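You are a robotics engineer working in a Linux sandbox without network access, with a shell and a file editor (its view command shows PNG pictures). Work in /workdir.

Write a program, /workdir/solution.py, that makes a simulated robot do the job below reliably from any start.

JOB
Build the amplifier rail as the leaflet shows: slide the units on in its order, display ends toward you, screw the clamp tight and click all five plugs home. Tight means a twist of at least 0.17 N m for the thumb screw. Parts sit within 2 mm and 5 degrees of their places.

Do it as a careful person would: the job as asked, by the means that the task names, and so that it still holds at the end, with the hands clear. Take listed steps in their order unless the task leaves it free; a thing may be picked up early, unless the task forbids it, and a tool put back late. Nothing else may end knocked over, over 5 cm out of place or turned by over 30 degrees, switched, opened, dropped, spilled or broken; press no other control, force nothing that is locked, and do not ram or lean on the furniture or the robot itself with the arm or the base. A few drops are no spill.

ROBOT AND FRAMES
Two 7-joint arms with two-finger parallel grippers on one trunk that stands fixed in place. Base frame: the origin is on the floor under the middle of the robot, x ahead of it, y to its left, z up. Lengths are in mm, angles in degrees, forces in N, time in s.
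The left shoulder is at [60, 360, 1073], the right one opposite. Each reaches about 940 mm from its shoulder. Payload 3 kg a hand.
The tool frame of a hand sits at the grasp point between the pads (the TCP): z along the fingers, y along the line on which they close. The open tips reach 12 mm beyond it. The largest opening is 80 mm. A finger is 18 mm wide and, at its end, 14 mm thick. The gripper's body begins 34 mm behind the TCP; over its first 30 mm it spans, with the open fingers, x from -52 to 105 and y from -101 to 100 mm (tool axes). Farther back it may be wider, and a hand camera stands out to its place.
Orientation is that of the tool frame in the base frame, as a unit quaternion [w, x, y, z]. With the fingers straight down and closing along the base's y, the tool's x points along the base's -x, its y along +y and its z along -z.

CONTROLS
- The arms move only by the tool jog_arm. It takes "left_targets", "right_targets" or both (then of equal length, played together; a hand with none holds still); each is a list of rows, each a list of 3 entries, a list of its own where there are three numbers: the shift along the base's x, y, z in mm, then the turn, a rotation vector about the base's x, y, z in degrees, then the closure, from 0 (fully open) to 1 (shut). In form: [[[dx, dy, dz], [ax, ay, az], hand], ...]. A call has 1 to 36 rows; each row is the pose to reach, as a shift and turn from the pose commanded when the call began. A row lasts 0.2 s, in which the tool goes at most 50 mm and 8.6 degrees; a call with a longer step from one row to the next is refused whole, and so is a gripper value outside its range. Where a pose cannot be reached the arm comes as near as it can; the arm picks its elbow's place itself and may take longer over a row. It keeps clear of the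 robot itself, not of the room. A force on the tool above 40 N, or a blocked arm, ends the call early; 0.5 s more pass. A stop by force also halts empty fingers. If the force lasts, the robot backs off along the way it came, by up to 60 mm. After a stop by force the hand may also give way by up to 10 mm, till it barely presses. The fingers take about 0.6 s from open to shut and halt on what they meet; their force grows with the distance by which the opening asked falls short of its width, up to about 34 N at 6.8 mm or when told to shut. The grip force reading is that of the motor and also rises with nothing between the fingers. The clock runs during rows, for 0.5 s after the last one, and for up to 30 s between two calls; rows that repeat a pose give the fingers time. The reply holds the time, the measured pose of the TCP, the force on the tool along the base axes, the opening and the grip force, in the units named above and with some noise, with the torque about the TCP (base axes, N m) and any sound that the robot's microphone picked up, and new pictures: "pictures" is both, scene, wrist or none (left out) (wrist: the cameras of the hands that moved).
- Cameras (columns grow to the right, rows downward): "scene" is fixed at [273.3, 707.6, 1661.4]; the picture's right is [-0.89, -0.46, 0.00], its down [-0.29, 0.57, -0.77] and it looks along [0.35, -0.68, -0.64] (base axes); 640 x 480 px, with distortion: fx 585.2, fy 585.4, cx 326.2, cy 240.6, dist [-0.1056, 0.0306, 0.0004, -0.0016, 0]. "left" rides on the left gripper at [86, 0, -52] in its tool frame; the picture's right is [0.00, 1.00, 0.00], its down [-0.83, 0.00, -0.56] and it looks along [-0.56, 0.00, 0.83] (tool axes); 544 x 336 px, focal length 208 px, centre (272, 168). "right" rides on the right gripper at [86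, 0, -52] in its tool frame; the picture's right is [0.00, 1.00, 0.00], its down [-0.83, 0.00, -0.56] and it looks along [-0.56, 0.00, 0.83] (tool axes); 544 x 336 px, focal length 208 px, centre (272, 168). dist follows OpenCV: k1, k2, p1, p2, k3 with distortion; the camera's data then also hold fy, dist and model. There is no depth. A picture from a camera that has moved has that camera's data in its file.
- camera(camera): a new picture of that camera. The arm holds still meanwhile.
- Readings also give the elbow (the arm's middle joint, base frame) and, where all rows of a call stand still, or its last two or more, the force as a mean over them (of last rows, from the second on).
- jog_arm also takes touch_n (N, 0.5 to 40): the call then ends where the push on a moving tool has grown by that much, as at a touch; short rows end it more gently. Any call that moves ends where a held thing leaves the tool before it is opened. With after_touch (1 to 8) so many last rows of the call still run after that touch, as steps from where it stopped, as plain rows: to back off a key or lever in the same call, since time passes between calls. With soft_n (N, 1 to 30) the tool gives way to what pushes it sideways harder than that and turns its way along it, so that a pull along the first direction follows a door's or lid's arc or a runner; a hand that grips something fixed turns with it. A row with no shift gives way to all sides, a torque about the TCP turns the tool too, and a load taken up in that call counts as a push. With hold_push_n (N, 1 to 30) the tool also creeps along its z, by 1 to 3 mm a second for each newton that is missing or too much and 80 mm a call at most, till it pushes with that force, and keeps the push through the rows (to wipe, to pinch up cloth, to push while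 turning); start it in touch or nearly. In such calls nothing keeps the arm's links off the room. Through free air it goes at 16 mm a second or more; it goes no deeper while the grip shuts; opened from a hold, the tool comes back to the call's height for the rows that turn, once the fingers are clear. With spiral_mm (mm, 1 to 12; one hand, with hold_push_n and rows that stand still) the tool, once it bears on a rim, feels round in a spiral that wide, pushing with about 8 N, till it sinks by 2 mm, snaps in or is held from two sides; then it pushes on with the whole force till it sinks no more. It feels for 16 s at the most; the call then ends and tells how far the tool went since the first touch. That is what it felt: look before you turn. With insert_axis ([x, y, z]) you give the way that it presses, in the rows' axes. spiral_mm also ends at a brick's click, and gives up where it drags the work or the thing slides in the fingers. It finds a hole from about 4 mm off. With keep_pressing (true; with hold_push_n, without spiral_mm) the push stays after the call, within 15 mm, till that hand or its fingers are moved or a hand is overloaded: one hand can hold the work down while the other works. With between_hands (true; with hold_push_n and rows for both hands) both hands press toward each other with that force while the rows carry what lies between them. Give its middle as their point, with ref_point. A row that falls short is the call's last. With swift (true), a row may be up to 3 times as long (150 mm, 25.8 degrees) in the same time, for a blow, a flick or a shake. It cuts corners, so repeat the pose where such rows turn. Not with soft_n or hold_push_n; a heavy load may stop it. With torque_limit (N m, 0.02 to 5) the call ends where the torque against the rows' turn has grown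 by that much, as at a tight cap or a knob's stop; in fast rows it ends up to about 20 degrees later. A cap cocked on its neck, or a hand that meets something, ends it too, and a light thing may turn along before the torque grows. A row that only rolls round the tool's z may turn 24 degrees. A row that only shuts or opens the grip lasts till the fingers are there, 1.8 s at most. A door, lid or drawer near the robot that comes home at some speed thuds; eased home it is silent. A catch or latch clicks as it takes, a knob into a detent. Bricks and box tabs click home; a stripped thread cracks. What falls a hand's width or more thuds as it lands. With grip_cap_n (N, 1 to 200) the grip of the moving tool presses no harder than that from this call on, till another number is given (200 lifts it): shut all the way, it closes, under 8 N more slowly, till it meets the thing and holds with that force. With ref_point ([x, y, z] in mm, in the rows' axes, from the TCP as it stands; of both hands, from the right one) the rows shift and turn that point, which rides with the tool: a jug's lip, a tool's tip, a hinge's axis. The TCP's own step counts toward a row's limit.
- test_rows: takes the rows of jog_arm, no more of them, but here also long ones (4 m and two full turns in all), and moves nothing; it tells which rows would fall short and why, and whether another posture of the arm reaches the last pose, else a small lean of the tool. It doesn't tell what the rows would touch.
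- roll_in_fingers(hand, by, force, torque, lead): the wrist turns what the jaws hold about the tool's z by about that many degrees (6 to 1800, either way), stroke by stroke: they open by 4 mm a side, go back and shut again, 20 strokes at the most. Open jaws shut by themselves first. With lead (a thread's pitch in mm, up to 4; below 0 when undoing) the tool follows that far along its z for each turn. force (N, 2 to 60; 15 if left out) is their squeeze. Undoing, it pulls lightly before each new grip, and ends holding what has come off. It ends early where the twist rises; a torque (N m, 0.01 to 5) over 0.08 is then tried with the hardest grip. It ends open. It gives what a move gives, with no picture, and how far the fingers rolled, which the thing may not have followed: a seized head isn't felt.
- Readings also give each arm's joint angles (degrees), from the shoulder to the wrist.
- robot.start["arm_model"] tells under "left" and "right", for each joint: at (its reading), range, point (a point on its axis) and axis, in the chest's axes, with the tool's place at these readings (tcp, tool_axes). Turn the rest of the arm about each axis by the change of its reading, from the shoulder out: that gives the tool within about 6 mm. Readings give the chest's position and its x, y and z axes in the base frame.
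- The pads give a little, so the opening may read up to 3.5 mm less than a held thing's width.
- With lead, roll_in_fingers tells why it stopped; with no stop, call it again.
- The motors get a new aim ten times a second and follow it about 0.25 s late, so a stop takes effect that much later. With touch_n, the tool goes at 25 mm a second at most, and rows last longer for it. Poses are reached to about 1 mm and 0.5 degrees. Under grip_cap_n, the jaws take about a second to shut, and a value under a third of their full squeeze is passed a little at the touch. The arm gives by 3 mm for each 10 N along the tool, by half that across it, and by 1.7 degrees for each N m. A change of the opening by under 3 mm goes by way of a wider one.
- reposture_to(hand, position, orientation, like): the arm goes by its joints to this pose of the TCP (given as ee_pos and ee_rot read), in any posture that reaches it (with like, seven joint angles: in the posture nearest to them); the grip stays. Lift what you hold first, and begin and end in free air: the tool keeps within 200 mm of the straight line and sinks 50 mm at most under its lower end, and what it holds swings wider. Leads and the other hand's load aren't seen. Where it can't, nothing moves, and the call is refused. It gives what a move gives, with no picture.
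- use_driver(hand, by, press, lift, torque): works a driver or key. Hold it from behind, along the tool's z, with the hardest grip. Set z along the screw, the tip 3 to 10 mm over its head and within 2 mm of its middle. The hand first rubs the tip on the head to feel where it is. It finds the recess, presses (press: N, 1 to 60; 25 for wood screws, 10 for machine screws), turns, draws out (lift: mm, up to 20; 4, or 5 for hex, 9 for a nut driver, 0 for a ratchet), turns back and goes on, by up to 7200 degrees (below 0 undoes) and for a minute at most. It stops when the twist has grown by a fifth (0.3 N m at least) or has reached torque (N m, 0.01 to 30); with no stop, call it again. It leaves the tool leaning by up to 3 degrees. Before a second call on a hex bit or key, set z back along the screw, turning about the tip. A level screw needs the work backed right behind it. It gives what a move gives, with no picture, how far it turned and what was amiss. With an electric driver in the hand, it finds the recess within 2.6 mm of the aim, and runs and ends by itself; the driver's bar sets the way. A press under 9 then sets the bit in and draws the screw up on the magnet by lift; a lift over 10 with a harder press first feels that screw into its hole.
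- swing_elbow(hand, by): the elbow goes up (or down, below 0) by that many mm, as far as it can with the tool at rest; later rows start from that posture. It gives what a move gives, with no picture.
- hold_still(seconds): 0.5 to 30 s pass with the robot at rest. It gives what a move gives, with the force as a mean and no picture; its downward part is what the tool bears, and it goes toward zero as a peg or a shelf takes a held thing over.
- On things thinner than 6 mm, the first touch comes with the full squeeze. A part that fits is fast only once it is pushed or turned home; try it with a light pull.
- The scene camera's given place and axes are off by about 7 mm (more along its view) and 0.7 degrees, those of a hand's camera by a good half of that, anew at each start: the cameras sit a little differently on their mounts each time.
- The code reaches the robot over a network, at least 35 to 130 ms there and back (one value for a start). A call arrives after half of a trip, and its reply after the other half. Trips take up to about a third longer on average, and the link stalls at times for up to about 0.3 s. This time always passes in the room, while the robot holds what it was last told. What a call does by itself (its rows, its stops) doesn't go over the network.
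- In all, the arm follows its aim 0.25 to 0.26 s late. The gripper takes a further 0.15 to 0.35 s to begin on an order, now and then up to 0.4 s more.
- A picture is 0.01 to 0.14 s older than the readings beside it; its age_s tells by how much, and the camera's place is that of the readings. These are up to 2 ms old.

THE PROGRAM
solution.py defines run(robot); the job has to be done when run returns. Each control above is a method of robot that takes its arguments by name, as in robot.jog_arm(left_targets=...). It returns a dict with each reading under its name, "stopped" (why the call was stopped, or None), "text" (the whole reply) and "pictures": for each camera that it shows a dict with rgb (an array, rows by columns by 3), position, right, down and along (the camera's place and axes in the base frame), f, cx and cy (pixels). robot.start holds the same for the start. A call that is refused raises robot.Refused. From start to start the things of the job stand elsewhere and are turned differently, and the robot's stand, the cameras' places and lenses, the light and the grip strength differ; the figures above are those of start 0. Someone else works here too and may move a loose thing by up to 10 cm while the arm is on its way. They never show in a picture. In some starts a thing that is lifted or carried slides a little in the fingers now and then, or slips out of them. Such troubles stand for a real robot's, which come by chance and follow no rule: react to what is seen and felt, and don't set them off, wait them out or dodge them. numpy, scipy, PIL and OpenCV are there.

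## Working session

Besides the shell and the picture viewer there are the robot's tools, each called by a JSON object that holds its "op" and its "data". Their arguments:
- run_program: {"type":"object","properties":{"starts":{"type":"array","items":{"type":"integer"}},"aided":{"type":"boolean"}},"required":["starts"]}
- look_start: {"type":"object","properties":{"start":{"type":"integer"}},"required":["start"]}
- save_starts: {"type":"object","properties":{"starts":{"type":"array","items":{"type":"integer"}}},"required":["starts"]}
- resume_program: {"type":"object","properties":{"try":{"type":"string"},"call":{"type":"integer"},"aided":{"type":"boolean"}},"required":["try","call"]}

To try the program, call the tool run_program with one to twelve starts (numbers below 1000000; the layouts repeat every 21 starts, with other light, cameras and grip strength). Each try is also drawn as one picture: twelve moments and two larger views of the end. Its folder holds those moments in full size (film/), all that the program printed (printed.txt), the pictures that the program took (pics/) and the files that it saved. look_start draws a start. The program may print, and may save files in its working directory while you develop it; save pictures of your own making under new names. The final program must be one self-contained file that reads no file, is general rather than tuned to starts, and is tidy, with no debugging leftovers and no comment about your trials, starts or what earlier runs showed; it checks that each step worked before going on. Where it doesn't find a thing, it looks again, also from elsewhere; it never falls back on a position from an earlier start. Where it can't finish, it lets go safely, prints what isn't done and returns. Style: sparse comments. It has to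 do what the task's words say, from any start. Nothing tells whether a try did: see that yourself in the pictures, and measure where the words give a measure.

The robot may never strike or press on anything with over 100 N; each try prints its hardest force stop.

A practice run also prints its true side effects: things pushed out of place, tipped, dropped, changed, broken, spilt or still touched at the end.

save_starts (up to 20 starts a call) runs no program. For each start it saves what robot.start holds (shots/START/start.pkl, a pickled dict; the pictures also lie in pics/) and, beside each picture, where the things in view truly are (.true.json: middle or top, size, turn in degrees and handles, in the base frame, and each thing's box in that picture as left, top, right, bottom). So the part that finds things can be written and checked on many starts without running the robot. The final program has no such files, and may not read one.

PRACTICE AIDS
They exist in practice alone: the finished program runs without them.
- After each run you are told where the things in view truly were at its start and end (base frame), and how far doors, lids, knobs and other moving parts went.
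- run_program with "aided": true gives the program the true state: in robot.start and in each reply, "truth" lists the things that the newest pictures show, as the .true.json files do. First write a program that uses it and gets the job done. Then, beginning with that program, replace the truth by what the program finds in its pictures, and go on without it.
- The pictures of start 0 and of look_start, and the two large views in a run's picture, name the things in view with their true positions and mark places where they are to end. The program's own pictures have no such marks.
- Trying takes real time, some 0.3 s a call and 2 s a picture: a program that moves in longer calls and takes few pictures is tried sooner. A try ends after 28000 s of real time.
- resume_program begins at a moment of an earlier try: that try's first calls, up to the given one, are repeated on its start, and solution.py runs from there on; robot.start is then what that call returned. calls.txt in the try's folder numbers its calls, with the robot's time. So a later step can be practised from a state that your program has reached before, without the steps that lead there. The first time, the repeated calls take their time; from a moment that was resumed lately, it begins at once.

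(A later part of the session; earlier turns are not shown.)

```bash
cd /workdir; wc -l src/*.py; cat src/a_base.py src/b_shapes.py
```

```text
   60 src/a_base.py
  224 src/b_shapes.py
  151 src/c_fit.py
  301 src/d_find.py
  180 src/e_arm.py
  144 src/f_plan.py
  208 src/g_bench.py
  239 src/h_handle.py
  251 src/i_job.py
 1758 total
"""Builds the amplifier rail: units, end clamp, thumb screw and plugs."""
import contextlib
import functools
import itertools
from collections import Counter

import cv2
import numpy as np
from scipy import ndimage
from scipy.spatial.transform import Rotation

X, Y, Z = np.eye(3)


# ---------------------------------------------------------------- poses

def turn(axis, degrees):
    return Rotation.from_rotvec(np.asarray(axis, float) * degrees, degrees=True).as_matrix()


def rotvec(R):
    return Rotation.from_matrix(R).as_rotvec(degrees=True)


def unit(v):
    return v / np.linalg.norm(v, axis=-1, keepdims=True)


def heading(v):
    return float(np.degrees(np.arctan2(v[1], v[0])))


def angle(a, b):
    return float(np.degrees(np.arccos(np.clip(unit(a) @ unit(b), -1, 1))))


class Pose:
    def __init__(self, p=(0, 0, 0), R=np.eye(3)):
        self.p, self.R = np.array(p, float), np.array(R, float)

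    def __mul__(self, other):
        return Pose(self(other.p), self.R @ other.R)

    def __call__(self, points):
        return np.asarray(points, float) @ self.R.T + self.p

    def local(self, points):
        return (np.asarray(points, float) - self.p) @ self.R

    def inv(self):
        return Pose(-self.p @ self.R, self.R.T)

    def moved(self, shift):
        return Pose(self.p + shift, self.R)

    def apart(self, other):
        return np.linalg.norm(self.p - other.p), np.linalg.norm(rotvec(self.R @ other.R.T))


DOWN = np.diag([-1.0, 1.0, -1.0])


# ---------------------------------------------------------------- shapes

class Shape:
    """Boxes and round parts about z, with points along the edges that a picture shows."""

    def __init__(self, step=2.5):
        self.step, self.rounds, self.colours = step, [], []
        self.lo, self.hi, self.points, self.tangents = (np.zeros((0, 3)) for _ in range(4))

    def line(self, *corners):
        for a, b in zip(np.array(corners[:-1], float), np.array(corners[1:], float)):
            count = max(1, round(np.linalg.norm(b - a) / self.step))
            share = (np.arange(count)[:, None] + 1) / (count + 1)
            self.points = np.vstack([self.points, a + share * (b - a)])
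            self.tangents = np.vstack([self.tangents, np.tile(unit(b - a), (count, 1))])
        return self

    def frame(self, x, y, z):
        return self.line(*[(x[i], y[j], z) for i, j in ((0, 0), (1, 0), (1, 1), (0, 1), (0, 0))])

    def ring(self, radius, z, x=0.0, y=0.0):
        a = np.linspace(0, 2 * np.pi, max(8, round(6.3 * radius / self.step)), endpoint=False)
        c, s = np.cos(a), np.sin(a)
        self.points = np.vstack([self.points, np.c_[x + radius * c, y + radius * s, z + 0 * a]])
        self.tangents = np.vstack([self.tangents, np.c_[-s, c, 0 * a]])
        return self

    def solid(self, x, y, z, colour=None):
        self.lo = np.vstack([self.lo, [min(x), min(y), min(z)]])
        self.hi = np.vstack([self.hi, [max(x), max(y), max(z)]])
        self.colours.append(colour)
        return self

    def box(self, x, y, z, colour=None, floor=True):
        for i, j in itertools.product(x, y):
            self.line((i, j, z[0]), (i, j, z[1]))
        if floor:
            self.frame(x, y, z[0])
        return self.frame(x, y, z[1]).solid(x, y, z, colour)

    def patch(self, x, y, z):
        return self.frame(x, y, z).solid(x, y, (z - 1, z + 0.2), "hole")

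    def round(self, radius, z, colour=None):
        self.rounds.append((radius, z))
        for a, b in ((0.94, 0.34), (0.71, 0.71), (0.34, 0.94)):
            self.solid(span(2 * a * radius), span(2 * b * radius), z, colour)
        return self.ring(radius, z[0]).ring(radius, z[1])

    def depth(self, points):
        """How far the points lie outside the shape."""
        out = np.maximum(self.lo - points[:, None], points[:, None] - self.hi)
        return (np.linalg.norm(np.maximum(out, 0), axis=2) + np.minimum(out.max(2), 0)).min(1)

    def corners(self):
        return np.array([c for lo, hi in zip(self.lo, self.hi) for c in itertools.product(*zip(lo, hi))])

    def probes(self):
        return np.vstack([self.points, self.corners, (self.lo + self.hi) / 2])

    def middle(self):
        return (self.lo.min(0) + self.hi.max(0)) / 2

    def size(self):
        return self.hi.max(0) - self.lo.min(0)

    def radius(self):
        return np.linalg.norm(self.size) / 2

    def outline(self, eye):
        points, tangents = [self.points], [self.tangents]
        for radius, z in self.rounds:
            heights = np.arange(z[0] + 1, z[1], self.step / 2)
            spread = np.arccos(min(1.0, radius / (np.hypot(*eye[:2]) + 1e-9)))
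            for a in np.arctan2(eye[1], eye[0]) + np.array([spread, -spread]):
                points.append(heights[:, None] * Z + [radius * np.cos(a), radius * np.sin(a), 0])
                tangents.append(np.tile(Z, (len(heights), 1)))
        return np.vstack(points), np.vstack(tangents)


def span(width, middle=0.0):
    return middle - width / 2, middle + width / 2


def slack(mm, degrees, axes=np.eye(3), lever=(0, 0, 0)):
    """How firmly a fit keeps a pose, from its spreads along and about these axes at the end of the lever."""
    rows = np.block([[axes.T, np.radians(np.cross(lever, axes.T))], [np.zeros((3, 3)), axes.T]])
    rows /= np.r_[np.broadcast_to(mm, 3), np.broadcast_to(degrees, 3)][:, None]
    return rows.T @ rows


FLAT = slack([20, 20, 0.01], [0.01, 0.01, 30])
FREE = slack(10, 20)
MOUNT_SLACK = slack(3, 0.5)


class Thing:
    def __init__(self, name, shape, pose, give=FLAT):
        self.name, self.shape, self.pose, self.slack = name, shape, pose, give
        self.support = self.seen = self.score = 0
        self.trusted = self.reversed = False

    @property
    def middle(self):
        return self.pose(self.shape.middle)

    @property
    def quality(self):
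        return self.score + self.support

    def at(self, pose):
        return Thing(self.name, self.shape, pose, self.slack)


def gap(a, b, beyond=30.0):
    """The distance between two things, where it is under the given one."""
    if b.shape.depth(b.pose.local(a.middle[None]))[0] - a.shape.radius > beyond:
        return beyond
    ab = b.pose.inv() * a.pose
    return min(b.shape.depth(ab(a.shape.probes)).min(), a.shape.depth(ab.local(b.shape.probes)).min())


def fingers(tool, opening):
    out = []
    for side in (1, -1):
        root = tool * Pose([0, side * opening / 2, 0], turn(Z, 90 - 90 * side))
        out += [Thing("finger", FINGER_TIP, root), Thing("finger", FINGER_STEM, root * STEM)]
    return out


FINGER_TIP = Shape(3).box(span(18), (0, 14.5), (-9, 12))
FINGER_STEM = Shape(4).box(span(22), (-5, 5), (-40, 0))
STEM = Pose([0, 11, -7], turn(X, 25))
HAND = (Shape(6).box(span(54), span(202), (-112, -35)).box((-53, -27), span(34), (-83, -46))
        .box((27, 92), span(26), (-105, -76)))
CAMERA = Shape(6).box(span(25), span(27), span(27))
CAMERA_PLACE = Pose([94.3, 0, -66.2], turn(Y, -34))
DOT = Shape().solid(span(1), span(1), span(1))


def slider(width, length, height, colour):
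    """A body with the slot that runs on the rail."""
    x = span(width)
    shape = Shape(3).box(x, span(length), (0, height), colour, floor=False)
    for k in (1, -1):
        end, hook = k * length / 2, k * 14.5
        shape.line((x[0], hook, 0), (x[0], end, 0), (x[1], end, 0), (x[1], hook, 0))
        shape.line((k * x[1], -17, SLOT), (k * x[1], 17, SLOT))
    return shape


def amplifier(colour):
    shape = slider(12, 72, 36, colour).patch(span(6.6), span(12.6, SOCKET), 36)
    return shape.frame(span(10), (-34, 6), 37.6).solid(span(10), (-34, 6), (36, 37.6), "display")


def end_unit():
    """It has no display, but the same seam as the others on the side of the sockets."""
    shape = slider(12, 72, 36, "black").line((-6, 11, SLOT), (-6, 11, 36), (6, 11, 36), (6, 11, SLOT))
    return shape.line((-6, 11, 26.5), (-6, 36, 26.5)).line((6, 11, 26.5), (6, 36, 26.5))


def plug(width, length, colour, screws):
    body = Shape(2).box(span(width), span(length), (TONGUE, 24), colour)
    for y in screws:
        body.ring(1.3, 24, 0, y)
    return body.box(span(width - 4), span(length - 6), (0, TONGUE), colour)


def rail_shape():
    shape = Shape(4).solid((-27, 179.8), span(96), (0, PLATE), "plate")
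    shape.box((-11, 0), span(51.4), (PLATE, 46.3), "yellow", floor=False)
    for x in (-27, 179.8):
        shape.line((x, -40, PLATE), (x, 40, PLATE))
    for k in (1, -1):
        shape.line((-19, k * 48, PLATE), (171.8, k * 48, PLATE))
        shape.line((0, k * 17.5, FLANGE), (120.4, k * 17.5, FLANGE), (127.7, k * 13.4, FLANGE))
        shape.line((0, k * 12, FLANGE), (120.4, k * 12, FLANGE))
        shape.solid((0, 120.4), (k * 12, k * 17.5), (FLANGE - 1, FLANGE), "steel")
        shape.solid((0, 165), (k * 12, k * 13.4), (PLATE, FLANGE), "steel")
        shape.ring(3.3, 9, -17.6, k * 39).ring(3.3, 9, 170.3, k * 39)
    shape.line((108, -30, PLATE), (116.5, -34.2, PLATE), (116.5, -25.8, PLATE), (108, -30, PLATE))
    return shape.ring(7.5, 20.2, BOSS).solid(span(13, BOSS), span(13), (PLATE, 20.2), "orange")


def leaflet_shape():
    shape = Shape(8).solid(span(420), (0, 25), (0, 300), "white")
    for x in (-210, -201, -100.5, 0, 100.5, 201, 210):
        shape.line((x, 0, 10), (x, 0, 185))
    for z in (1, 8, 95):
        shape.line((-205, 0, z), (205, 0, z))
    return shape


TABLE, PLATE, FLANGE, SLOT, SOCKET, TONGUE, BOSS = 740.0, 6.0, 21.0, 6.0, 23.0, 8.0, 93.6
SHAPES = {
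    "rail": rail_shape(),
    "leaflet": leaflet_shape(),
    "board": Shape(4).box(span(136), span(110), (0, 26), "plate"),
    "gateway": slider(24, 72, 36, "grey").patch(span(8.6), span(18.6, SOCKET), 36),
    **{f"{colour} amplifier": amplifier(colour) for colour in ("blue", "red", "yellow", "teal")},
    "end unit": end_unit(),
    "clamp": slider(18, 50, 20, "pale").ring(3.4, 20),
    "screw": Shape(2).round(12, (44, 58), "orange").round(6, (22, 44), "steel").round(3, (0, 22), "steel"),
    "green plug": plug(12, 24, "green", (-8, -4, 0, 4, 8)),
    "white plug": plug(10, 18, "pale", (-5, 0, 5)),
}
PARTS = [name for name in SHAPES if name not in ("rail", "leaflet", "board")] + ["white plug"] * 3
SLIDERS = {"gateway": 12.2, "blue amplifier": 30.3, "red amplifier": 42.4, "yellow amplifier": 54.4,
           "teal amplifier": 66.5, "end unit": 78.5, "clamp": 93.5}

# The bench, the walls around it and the room that the assembly takes, in the rail's frame.
LANE = (Shape(6).solid((0, 168), span(76), (PLATE + 1, 72)).solid((-4, 168), span(116), (27, 72))
        .solid((84, 168), span(96), (17, 27)))
BENCH = Shape().solid((-325, 603), (-220, 375), (-40, 0))
WALLS = (Shape().solid((613, 700), (-900, 450), (0, 1500)).solid((-900, 700), (375, 450), (0, 1500))
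         .solid((491, 613), (-1200, -335), (0, 1500)))
```

```bash
cd /workdir; cat src/c_fit.py src/d_find.py
```

```text
# ---------------------------------------------------------------- fitting shapes to pictures

def sample(image, uv):
    flat = uv.reshape(-1, 2).astype(np.float32)
    count = len(flat)
    flat = np.resize(flat, (max(1, -(-count // 1000)), 1000, 2))
    out = cv2.remap(image, flat, None, cv2.INTER_LINEAR, borderMode=cv2.BORDER_REPLICATE)
    return out.reshape(-1, *image.shape[2:])[:count].reshape(uv.shape[:-1] + image.shape[2:])


def hidden(points, eye, things):
    """Tells which points have one of the things between them and the eye."""
    out = np.zeros(len(points), bool)
    for thing in things:
        p, e = thing.pose.local(points), thing.pose.local(eye)
        d = (e - p)[:, None] + 1e-9
        t0, t1 = (thing.shape.lo + 0.12 - p[:, None]) / d, (thing.shape.hi - 0.12 - p[:, None]) / d
        enter, leave = np.minimum(t0, t1).max(2), np.maximum(t0, t1).min(2)
        out |= ((enter < leave) & (leave > 0) & (enter < 1)).any(1)
    return out


def camera_pose(picture):
    axes = np.array([picture["right"], picture["down"], picture["along"]]).T
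    return Pose(picture["position"], Rotation.from_matrix(axes).as_matrix())


class View:
    """A hand camera's picture. The mount is that camera's shared correction."""

    def __init__(self, picture, mount, tool, opening):
        self.given = camera_pose(picture)
        self.mount, self.f, self.tool = mount, picture["f"], tool
        self.centre = np.array([picture["cx"], picture["cy"]]) - 0.5
        self.rgb = picture["rgb"].astype(np.float32)
        self.size = np.array(self.rgb.shape[1::-1])
        self.smooth = cv2.GaussianBlur(self.rgb, (0, 0), 0.6)
        self.fingers = fingers(tool, opening)
        self.paints, self.on_bench, self.edges = None, True, {}
        self.free = np.pad(~self.covered(self.fingers, 4)[1:-1, 1:-1], 1)

    @property
    def camera(self):
        return self.given * Pose(self.mount[:3], turn(self.mount[3:], 1))

    def project(self, points):
        q = self.camera.local(points)
        return q[..., :2] / np.maximum(q[..., 2:], 1) * self.f + self.centre

    def inside(self, uv, margin=3):
        return ((uv > margin) & (uv < self.size - 1 - margin)).all(-1)

    def shows(self, points, things=()):
        uv = self.project(points)
        u, v = np.clip(uv + 0.5, 0, self.size - 1).astype(int).T
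        return self.free[v, u] & ~hidden(points, self.camera.p, things)

    def ground(self):
        """Where each pixel's ray meets the height of the bench."""
        camera, uv = self.camera, np.dstack(np.meshgrid(*map(np.arange, self.size)))
        ray = np.dstack([(uv - self.centre) / self.f, np.ones(uv.shape[:2])]) @ camera.R.T
        return camera.p + ray * (TABLE - camera.p[2]) / np.minimum(ray[..., 2:], -0.02)

    def covered(self, things, border):
        mask = np.zeros(self.rgb.shape[:2], np.uint8)
        for thing in things:
            for corners in thing.pose(thing.shape.corners).reshape(-1, 8, 3):
                points = np.linspace(corners[:, None], corners[None], 20).reshape(-1, 3)
                uv = self.project(points[self.camera.local(points)[:, 2] > 5])
                if len(uv):
                    cv2.fillConvexPoly(mask, cv2.convexHull(np.round(uv).astype(np.int32)), 1)
        return cv2.dilate(mask, None, iterations=border) > 0


def edge_points(thing, view, others):
    """The thing's edge points that the view shows: in space, in the picture, and their normals there."""
    eye = view.camera.p
    points, tangents = thing.shape.outline(thing.pose.local(eye))
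    points, tangents = thing.pose(points), tangents @ thing.pose.R.T
    uv = view.project(points)
    keep = view.inside(uv, 4)
    keep[keep] = ~hidden(points[keep], eye, [thing] + [o for o in others if o is not thing] + view.fingers)
    points, uv = points[keep], uv[keep]
    step = view.project(points + 0.1 * tangents[keep]) - uv + 1e-9
    scale = np.linalg.norm(step, axis=1) * np.linalg.norm(points - eye, axis=1) / (0.1 * view.f)
    keep = scale > 0.2
    return points[keep], uv[keep], unit(step[keep]) @ [[0, 1], [-1, 0]]


def find_edges(view, uv, normal, reach):
    """Offsets along the normals to the picture's nearest clear edges, and their clearness."""
    steps = np.arange(-reach - 1.5, reach + 1.6, 0.5)
    line = uv[:, None] + steps[:, None] * normal[:, None]
    side = (normal @ [[0, 1], [-1, 0]])[:, None]
    profile = sum(sample(view.smooth, line + k * side) for k in (-1, 0, 1)) / 3
    slope = np.linalg.norm(profile[:, 2:] - profile[:, :-2], axis=2)
    before, here, after = slope[:, :-2], slope[:, 1:-1], slope[:, 2:]
    strength = here / (here + 2 + 0.025 * profile.mean((1, 2))[:, None])
    merit = strength * ((here >= before) & (here > after)) * np.exp(-0.5 * (steps[2:-2] / reach) ** 2)
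    pick = np.arange(len(uv)), merit.argmax(1)
    bend = np.minimum(before[pick] - 2 * here[pick] + after[pick], -1e-6)
    offset = steps[2:-2][pick[1]] + 0.25 * np.clip((before[pick] - after[pick]) / bend, -1, 1)
    return offset, np.clip(1.6 * strength[pick] - 0.45, 0, 1) * (merit[pick] > 0)


def fit(things, views, others=(), reaches=(4, 3, 2, 2, 1.5, 1.5), mounts=()):
    """Moves the things, as far as their slack lets them, and the mounts till the edges agree."""
    size = 6 * (len(things) + len(mounts))
    gone = np.zeros(size)
    gone[6 * len(things):] = np.ravel(mounts)
    prior = np.zeros((size, size))
    for i, slack in enumerate([t.slack for t in things] + [MOUNT_SLACK] * len(mounts)):
        prior[6 * i:6 * i + 6, 6 * i:6 * i + 6] = slack
    others = list(others) + list(things)
    for reach in reaches:
        rows, offsets, weights = [], [], []
        for i, thing in enumerate(things):
            agree = seen = 0
            for view in views:
                points, uv, normal = edge_points(thing, view, others)
                if len(points) < 5:
                    continue
                offset, weight = find_edges(view, uv, normal, reach)
                camera = view.camera
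                q = camera.local(points)
                by_q = np.c_[normal, -(normal * q[:, :2]).sum(1) / q[:, 2]] * view.f / q[:, 2:]
                by_p = by_q @ camera.R.T
                row = np.zeros((len(q), size))
                row[:, 6 * i:6 * i + 6] = np.c_[by_p, np.radians(np.cross(points - thing.pose.p, by_p))]
                for j, mount in enumerate(mounts, len(things)):
                    if mount is view.mount:
                        row[:, 6 * j:6 * j + 6] = -np.c_[by_q, np.radians(np.cross(q, by_q))]
                rows.append(row), offsets.append(offset), weights.append(weight)
                agree += (weight * np.exp(-(offset / 0.8) ** 2)).sum()
                seen += len(q)
            thing.support, thing.seen = agree / (seen + 5), seen
        if not rows:
            return
        J, offset, weight = np.vstack(rows), np.concatenate(offsets), np.concatenate(weights)
        step = np.zeros(size)
        for _ in range(5):
            w = weight / (1 + ((offset - J @ step) / (0.4 * reach)) ** 2) ** 2
            step = np.linalg.solve(J.T @ (J * w[:, None]) + prior, J.T @ (w * offset) - prior @ gone)
        gone += step
        for i, thing in enumerate(things):
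            s = step[6 * i:6 * i + 6]
            thing.pose = Pose(thing.pose.p + s[:3], turn(s[3:], 1) @ thing.pose.R)
        for j, mount in enumerate(mounts, len(things)):
            mount += step[6 * j:6 * j + 6]


# ---------------------------------------------------------------- finding things

# Brightness, red tint and green tint against the bare table (logarithms), and their spreads.
PAINTS = {
    "table": ((0, 0, 0), (0.08, 0.018, 0.014)),
    "shade": ((-0.3, 0, 0), (0.25, 0.025, 0.018)),
    "white": ((0.27, 0.03, 0.005), (0.13, 0.022, 0.016)),
    "beige": ((0, 0.085, 0.013), (0.3, 0.024, 0.016)),
    "grey": ((-0.25, -0.058, -0.007), (0.22, 0.02, 0.016)),
    "steel": ((-0.25, -0.12, -0.005), (0.35, 0.045, 0.02)),
    "plate": ((-0.85, -0.075, -0.012), (0.3, 0.03, 0.022)),
    "black": ((-1.25, 0, 0), (0.27, 0.035, 0.025)),
    "blue": ((-0.65, -1.05, -0.04), (0.35, 0.3, 0.09)),
    "red": ((-0.85, 1.05, -0.5), (0.35, 0.3, 0.11)),
    "yellow": ((-0.4, 1.3, 0.48), (0.35, 0.35, 0.14)),
    "teal": ((-0.6, -0.85, 0.42), (0.35, 0.25, 0.13)),
    "green": ((-0.6, -0.2, 0.55), (0.35, 0.13, 0.18)),
    "orange": ((-0.4, 1.3, -0.05), (0.35, 0.35, 0.12)),
}
COLOURS = list(PAINTS) + ["display", "hole", "pale"]


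def blur(image, sigma):
    return cv2.GaussianBlur(np.asarray(image, np.float32), (0, 0), sigma)


def paint(view, bare):
    """Tells for each pixel how likely each colour is, given pixels of the bare table."""
    def tints(sigma):
        return np.log(blur(view.rgb, sigma) + 4) @ np.float32([[1 / 3, 1, -0.5], [1 / 3, 0, 1], [1 / 3, -1, -0.5]])

    seen = np.dstack([tints(0.7)[..., :1], tints(1.3)[..., 1:]])
    seen -= np.median(sample(seen, bare), 0)
    for limits in ((0.45, 0.05, 0.03), (0.15, 0.035, 0.025)):
        plain = (np.abs(seen) < limits).all(2)[::2, ::2, None]
        drift = blur(seen[::2, ::2] * plain, 9) / (blur(plain, 9)[..., None] + 0.03)
        seen -= cv2.resize(drift, tuple(view.size))
    odds = np.array([np.exp(-0.5 * (((seen - np.float32(mean)) / np.float32(spread)) ** 2).sum(2)) / np.prod(spread) ** 0.5
                     for mean, spread in PAINTS.values()], np.float32)
    odds /= odds.sum(0) + 0.05
    dark = np.clip(-2 * seen[..., 0] - 1, 0, 1)
    dull = np.clip(2.2 - 2.5 * np.hypot(seen[..., 1], seen[..., 2]), 0, 1)
    view.paints = (255 * np.concatenate([odds, [dark * dull, dark, odds[2] + odds[3]]])).astype(np.uint8)


def edge_maps(view, reach):
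    """The clearness of the edges within reach of each pixel, for eight directions."""
    if reach not in view.edges:
        dx, dy = (cv2.Sobel(view.smooth, cv2.CV_32F, *order, scale=0.125) for order in ((1, 0), (0, 1)))
        xx, yy, xy = (dx * dx).sum(2), (dy * dy).sum(2), (dx * dy).sum(2)
        slope, across = np.sqrt(xx + yy), np.arctan2(2 * xy, xx - yy)
        clear = np.clip(1.6 * slope / (slope + 2 + 0.025 * view.smooth.mean(2)) - 0.45, 0, 1)
        clear *= np.clip(slope / (cv2.dilate(slope, np.ones((3, 3))) + 1e-6), 0, 1) ** 2
        disc = cv2.getStructuringElement(cv2.MORPH_ELLIPSE, (2 * reach - 1,) * 2)
        maps = [blur(cv2.dilate(clear * np.maximum(-np.cos(across - k * np.pi / 4), 0) ** 2, disc), 0.6 * reach)
                for k in range(8)]
        view.edges[reach] = (255 * np.array(maps)).astype(np.uint8)
    return view.edges[reach]


class Looks:
    """Points on a shape's edges, on its skin and just around it, with the directions they show from."""
    WAYS = np.float32(Rotation.random(400, 0).apply(Z))

    def __init__(self, shape):
        chance, body = np.random.default_rng(0), [Thing("", shape, Pose())]
        edges = chance.permutation(len(shape.points))[:110]
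        skin, colours, area = [], [], shape.size @ np.roll(shape.size, 1)
        for lo, hi, colour in zip(shape.lo, shape.hi, shape.colours):
            for axis, level in [(a, side[a]) for a in range(3) for side in (lo, hi)]:
                count = round((150 if colour in ("hole", "display") else 60) * np.delete(hi - lo, axis).prod() / area)
                spots = lo + (hi - lo) * chance.uniform(0.15, 0.85, (count, 3))
                spots[:, axis] = level
                skin += list(spots)
                colours += [COLOURS.index(colour)] * count
        halo = shape.middle + (shape.size + 9) * chance.uniform(-0.5, 0.5, (3000, 3))
        halo = halo[np.abs(shape.depth(halo) - 3.8) < 1][:90]
        self.tangents, self.edges, self.skin = np.float32(shape.tangents[edges]), len(edges), len(edges) + len(skin)
        self.colours = np.int32([0] * len(edges) + colours + [COLOURS.index(shape.colours[0])] * len(halo))
        points = np.vstack([shape.points[edges], skin, halo])
        self.shown = np.array([~hidden(points, shape.middle + 1e4 * way, body) for way in self.WAYS])
        self.shown[:, self.skin:] &= [~hidden(halo, shape.middle - 1e4 * way, body) for way in self.WAYS]
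        self.points = np.float32(points - shape.middle)

    def score(self, turns, middles, views, reach, every=1):
        """How well each of the poses explains the pictures."""
        sums, counts = np.zeros((2, 3, len(turns)))
        n, skin = -(-self.edges // every), -(-self.skin // every)
        points, tangents, colours = self.points[::every].T, self.tangents[::every].T, self.colours[::every][n:]
        for view in views:
            camera, (width, height) = view.camera, view.size
            R, p = np.float32(camera.R.T @ turns), np.float32(camera.local(middles))
            (x, y, z), (dx, dy, dz) = ((R.transpose(1, 0, 2).reshape(-1, 3) @ a).reshape(3, len(R), -1) for a in (points, tangents))
            z = np.maximum(z + p[:, 2:], 1)
            x, y = (x + p[:, :1]) / z, (y + p[:, 1:2]) / z
            u, v = (np.clip(a * view.f + c + 0.5, 0, top - 1).astype(np.int32) for a, c, top in zip((x, y), view.centre.tolist(), view.size.tolist()))
            pixel = v * width + u
            shown = self.shown[(np.einsum("ni,nij->nj", -p, R) @ self.WAYS.T).argmax(1), ::every] & view.free.take(pixel)
            way = np.rint(np.arctan2(dy - y[:, :n] * dz, dx - x[:, :n] * dz) * (8 / np.pi)).astype(np.int32) & 7
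            found = np.hstack([edge_maps(view, reach).take(way * width * height + pixel[:, :n]),
                               view.paints.take(colours * width * height + pixel[:, n:])])
            sums += np.add.reduceat(found * shown, [0, n, skin], 1, np.int32).T
            counts += np.add.reduceat(shown, [0, n, skin], 1, np.int32).T
        return [1, 0.6, -0.6] @ (sums / (counts + 6 / every)) / 255


looks = functools.cache(Looks)


def rate(thing, views):
    thing.score = looks(thing.shape).score(thing.pose.R[None], thing.middle[None], views, 1)[0]
    return thing.quality


def calibrate(thing, views):
    """Finds how the camera sits on its mount, from pictures of one level thing from several sides."""
    chance, best, mount = np.random.default_rng(0), np.zeros((1, 6)), views[0].mount
    mount[:] = 0
    for reach, scale in ((3, 1), (3, 0.7), (3, 0.5), (2, 0.3), (2, 0.2), (1, 0.1)):
        tries = chance.choice(best, 1500) + chance.normal(0, scale, (1500, 6)) * (10, 10, 1.2, 4, 4, 4)
        turns, middles = turn(tries[:, 2:3] * Z, 1) @ thing.pose.R, thing.middle + tries[:, :2] @ [X, Y]
        scores = sum(looks(thing.shape).score(turns, middles - tries[:, 3:] @ v.camera.R.T, [v], reach) for v in views)
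        best = tries[np.argsort(-scores)[:30]]
    i = scores.argmax()
    thing.pose, mount[:3] = Pose(middles[i] - turns[i] @ thing.shape.middle, turns[i]), tries[i, 3:]
    fit([thing], views, reaches=(3, 2, 2, 1.5, 1.5, 1.5), mounts=[mount])
    return rate(thing, views)


def rests(name):
    """The turns in which a thing can lie on a level surface."""
    if name == "screw":
        return [turn(Y, 78.6), turn(Y, 180)]
    if name in ("rail", "board", "leaflet"):
        return [turn(X, -30 * (name == "leaflet"))]
    return [turn(X, a) for a in (0, 90, 180, 270)] + [turn(Y, a) for a in (90, 270)]


def drop(shape, R):
    """The height of a shape's middle above the surface that it rests on."""
    return -((shape.points - shape.middle) @ R[2]).min() if shape.size.max() < 200 else R[2] @ shape.middle


def grid(*axes):
    return np.stack(np.meshgrid(*axes, indexing="ij"), -1).reshape(-1, len(axes))


def floor(points, things):
    """The height of whatever lies under the points."""
    top = np.full(len(points), TABLE)
    for thing in things:
        if thing.pose.R[2, 2] > 0.99:
            p = thing.pose.local(points)[:, None, :2]
            over = ((p > thing.shape.lo[:, :2]) & (p < thing.shape.hi[:, :2])).all(2)
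            top = np.maximum(top, (over * (thing.pose.p[2] + thing.shape.hi[:, 2])).max(1))
    return top


def best_views(point, views, others, count=5):
    views = [v for v in views if v.inside(v.project(point), 10) and v.shows(point[None], others)[0]]
    return sorted(views, key=lambda v: np.linalg.norm(v.camera.p - point))[:count]


def search(name, turns, middles, views, others, loose=False, spread=4.0):
    """Improves the most likely of these poses at random, then fits the best ones."""
    shape, chance = SHAPES[name], np.random.default_rng(0)
    score, found = looks(shape).score, []
    free = np.array([1, 1, loose]), np.array([loose, loose, 1])
    scores = np.concatenate([score(turns[i:i + 800], middles[i:i + 800], views, 3, 2) for i in range(0, len(turns), 800)])
    for keep, reach, scale in ((60, 3, 1), (40, 3, 0.7), (24, 2, 0.5), (16, 2, 0.3), (10, 1, 0.2), (8, 1, 0.12)):
        pick, tries = np.argsort(-scores)[:keep], 40 if loose else 14
        steps = chance.normal(0, spread * scale, (2, len(pick), tries, 3)) * (np.arange(tries) > 0)[:, None]
        middles = middles[pick, None] + steps[0] * free[0]
        twist = (steps[1] * free[1] * 100 / shape.size.max()).reshape(-1, 3)
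        turns = turn(twist, 1).reshape(len(pick), tries, 3, 3) @ turns[pick, None]
        scores = score(turns.reshape(-1, 3, 3), middles.reshape(-1, 3), views, reach).reshape(len(pick), tries)
        pick = np.arange(len(pick)), scores.argmax(1)
        turns, middles, scores = turns[pick], middles[pick], scores[pick]
    for i in np.argsort(-scores)[:3]:
        found.append(Thing(name, shape, Pose(middles[i] - turns[i] @ shape.middle, turns[i]), FREE if loose else FLAT))
        fit(found[-1:], views, others, (2, 1.5, 1.5))
        rate(found[-1], views)
    return max(found, key=lambda thing: thing.quality)


def best_twin(thing, views, others):
    """The best of the half turns that leave a thing's outline nearly the same; upright, if in doubt."""
    if thing.name == "screw":
        axis = thing.pose.R[:, 2]
        level = unit(np.cross(Z, axis) + 1e-6 * np.cross(X, axis))
        thing.pose.R = np.array([np.cross(level, axis), level, axis]).T
    if thing.name not in PARTS or thing.name == "screw":
        return thing
    middle = Pose(thing.shape.middle)
    twins = [thing.at(thing.pose * middle * Pose(R=turn(axis, 180)) * middle.inv()) for axis in (X, Y, Z)]
    for twin in twins:
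        fit([twin], views, others, (2, 1.5, 1.5))
        rate(twin, views)
    return max([thing] + twins, key=lambda twin: merit(twin, others))


def clearance(thing, others):
    """How far the thing is from all that could bear it."""
    gaps = [gap(thing, other) for other in others if other.name != "leaflet"]
    return min(gaps + [thing.pose(thing.shape.points)[:, 2].min() - TABLE])


def merit(thing, others):
    """The thing's quality, less what speaks against its pose: hovering, sinking in, lying upside down."""
    return thing.quality - 0.06 * np.clip(abs(clearance(thing, others)) - 1.2, 0, 5) + 0.04 * thing.pose.R[2, 2]


def search_at(name, spot, views, others):
    """The thing whose coloured body is near that spot, lying flat unless a tilt explains the pictures better."""
    shape, small, chance = SHAPES[name], name in PARTS, np.random.default_rng(0)
    views = best_views(spot, views, others)
    if len(views) < 2:
        return None
    extent = (shape.hi[0] - shape.lo[0]).max()
    steps = np.linspace(-1, 1, 5) * (3 + extent / 7) if small else np.linspace(-1, 1, 15) * extent / 3.5
    spots, body = spot + grid(steps, steps, [0]), (shape.lo[0] + shape.hi[0]) / 2 - shape.middle
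    spots[:, 2] = floor(spots, others)
    level = np.array([turn(Z, a) @ R for R in rests(name) for a in range(0, 360, 15 if small else 6)])
    middles = np.vstack([spots - R @ body * [1, 1, 0] + drop(shape, R) * Z for R in level])
    found = [best_twin(search(name, np.repeat(level, len(spots), 0), middles, views, others), views, others)]
    if small and merit(found[0], others) < CERTAIN and any(gap(found[0], o) < 10 for o in others):
        near_level = turn(chance.normal(0, 8, (5000, 3)), 1) @ chance.choice(level[:24], 5000)
        for turns in (near_level, Rotation.random(12000, 0).as_matrix()):
            middles = spot + chance.normal(0, steps[-1] / 2, (len(turns), 3)) - turns @ body
            found.append(best_twin(search(name, turns, middles, views, others, loose=True), views, others))
    return max(found, key=lambda thing: merit(thing, others) + 0.08 * (thing.slack is FLAT))


def spots_for(name, views, area, others):
    """The places in the area where most views agree on the thing's colour, best first."""
    shape = SHAPES[name]
    axes = [np.arange(*limits, 4.0) for limits in area] + [TABLE + np.array([6, 15, 24, 33, 45, 58])]
    spots = grid(*axes)
    total, weights = np.zeros(len(spots)), np.full(len(spots), 0.3)
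    for view in views:
        u, v = np.clip(view.project(spots) + 0.5, 0, view.size - 1).astype(int).T
        alike = view.covered([o for o in others if o.name in ALIKE.get(name, ()) + ("leaflet",)], 2)
        likely = view.paints[COLOURS.index(shape.colours[0])] * (view.on_bench & ~alike)
        weight = view.free[v, u] * (200 / np.linalg.norm(spots - view.camera.p, axis=1)) ** 2
        total += weight * likely[v, u] / 255
        weights += weight
    votes = (total / weights).reshape([len(a) for a in axes])
    smooth = blur(votes.max(2) ** 2, (shape.hi[0] - shape.lo[0]).max() / 24)
    peaks = sorted(np.argwhere((smooth == ndimage.maximum_filter(smooth, 7)) & (smooth > 0.01)), key=lambda ij: -smooth[tuple(ij)])
    spots = [spots.reshape(*votes.shape, 3)[i, j, votes[i, j].argmax()] for i, j in peaks]
    return [spot for spot in spots if all(o.shape.depth(o.pose.local([spot]))[0] > 1 for o in others)]


def possible(thing, others):
    """Tells whether the thing neither hovers nor lies inside another."""
    inside = [other.shape.depth(other.pose.local([thing.middle]))[0] < 2.5 for other in others if other.name != "rail"]
    return -7 < clearance(thing, others) < 5 and not any(inside)


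def find(name, views, area, others):
    best = None
    for spot in spots_for(name, views, area, others)[:4]:
        thing = search_at(name, spot, views, others)
        if not thing or not possible(thing, others):
            continue
        if thing.quality > max(best.quality if best else 0, PLAUSIBLE + 0.15 * (thing.slack is FREE)):
            best = thing
            if best.quality > CERTAIN:
                break
    return best


def find_leaflet(rail, views):
    """Its panels repeat and its edge is a double line, so shifted fits are weighed against each other."""
    shape, R = SHAPES["leaflet"], rail.pose.R @ rests("leaflet")[0]

    def whiteness(leaflet):
        points, white = leaflet.pose(grid(np.arange(-200, 201, 8), [0], np.arange(3, 60, 5))), COLOURS.index("white")
        paper = [sample(view.paints[white], view.project(points))[view.shows(points, [rail])] for view in views]
        return np.concatenate(paper + [[0]]).mean() / 255

    def shifted(leaflet, xs, ys):
        out = [leaflet.at(leaflet.pose.moved(shift)) for shift in grid(xs, ys) @ [leaflet.pose.R[:, 0], rail.pose.R[:, 1]]]
        for thing in out:
            fit([thing], views, [rail], (3, 2, 1.5, 1.5))
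        return out

    middles = rail.pose(grid(np.arange(-100, 260, 8), np.arange(140, 330, 6), [drop(shape, R)]))
    turns = [turn(Z, a) @ R for a in np.arange(-15, 16, 2.5)]
    near = sorted(views, key=lambda v: -v.shows(rail.pose(grid(np.arange(-150, 300, 20), [170], [30, 60]))).sum())[:5]
    best = search("leaflet", np.repeat(turns, len(middles), 0), np.tile(middles, (len(turns), 1)), near, [rail])
    best = max(shifted(best, 100.5 * np.arange(-2, 3), [0]), key=lambda thing: thing.support + whiteness(thing))
    for xs, ys in (([0], range(-15, 16, 5)), (range(-20, 21, 5), [0]), ([0], range(-10, 11, 5))):
        best = max(shifted(best, xs, ys), key=lambda thing: thing.support)
    return best


ALIKE = {"board": ("rail",), "end unit": ("board",), "gateway": ("board",), "white plug": ("clamp", "white plug")}
CERTAIN, CLEAR, PLAUSIBLE = 1.25, 1.0, 0.7
```

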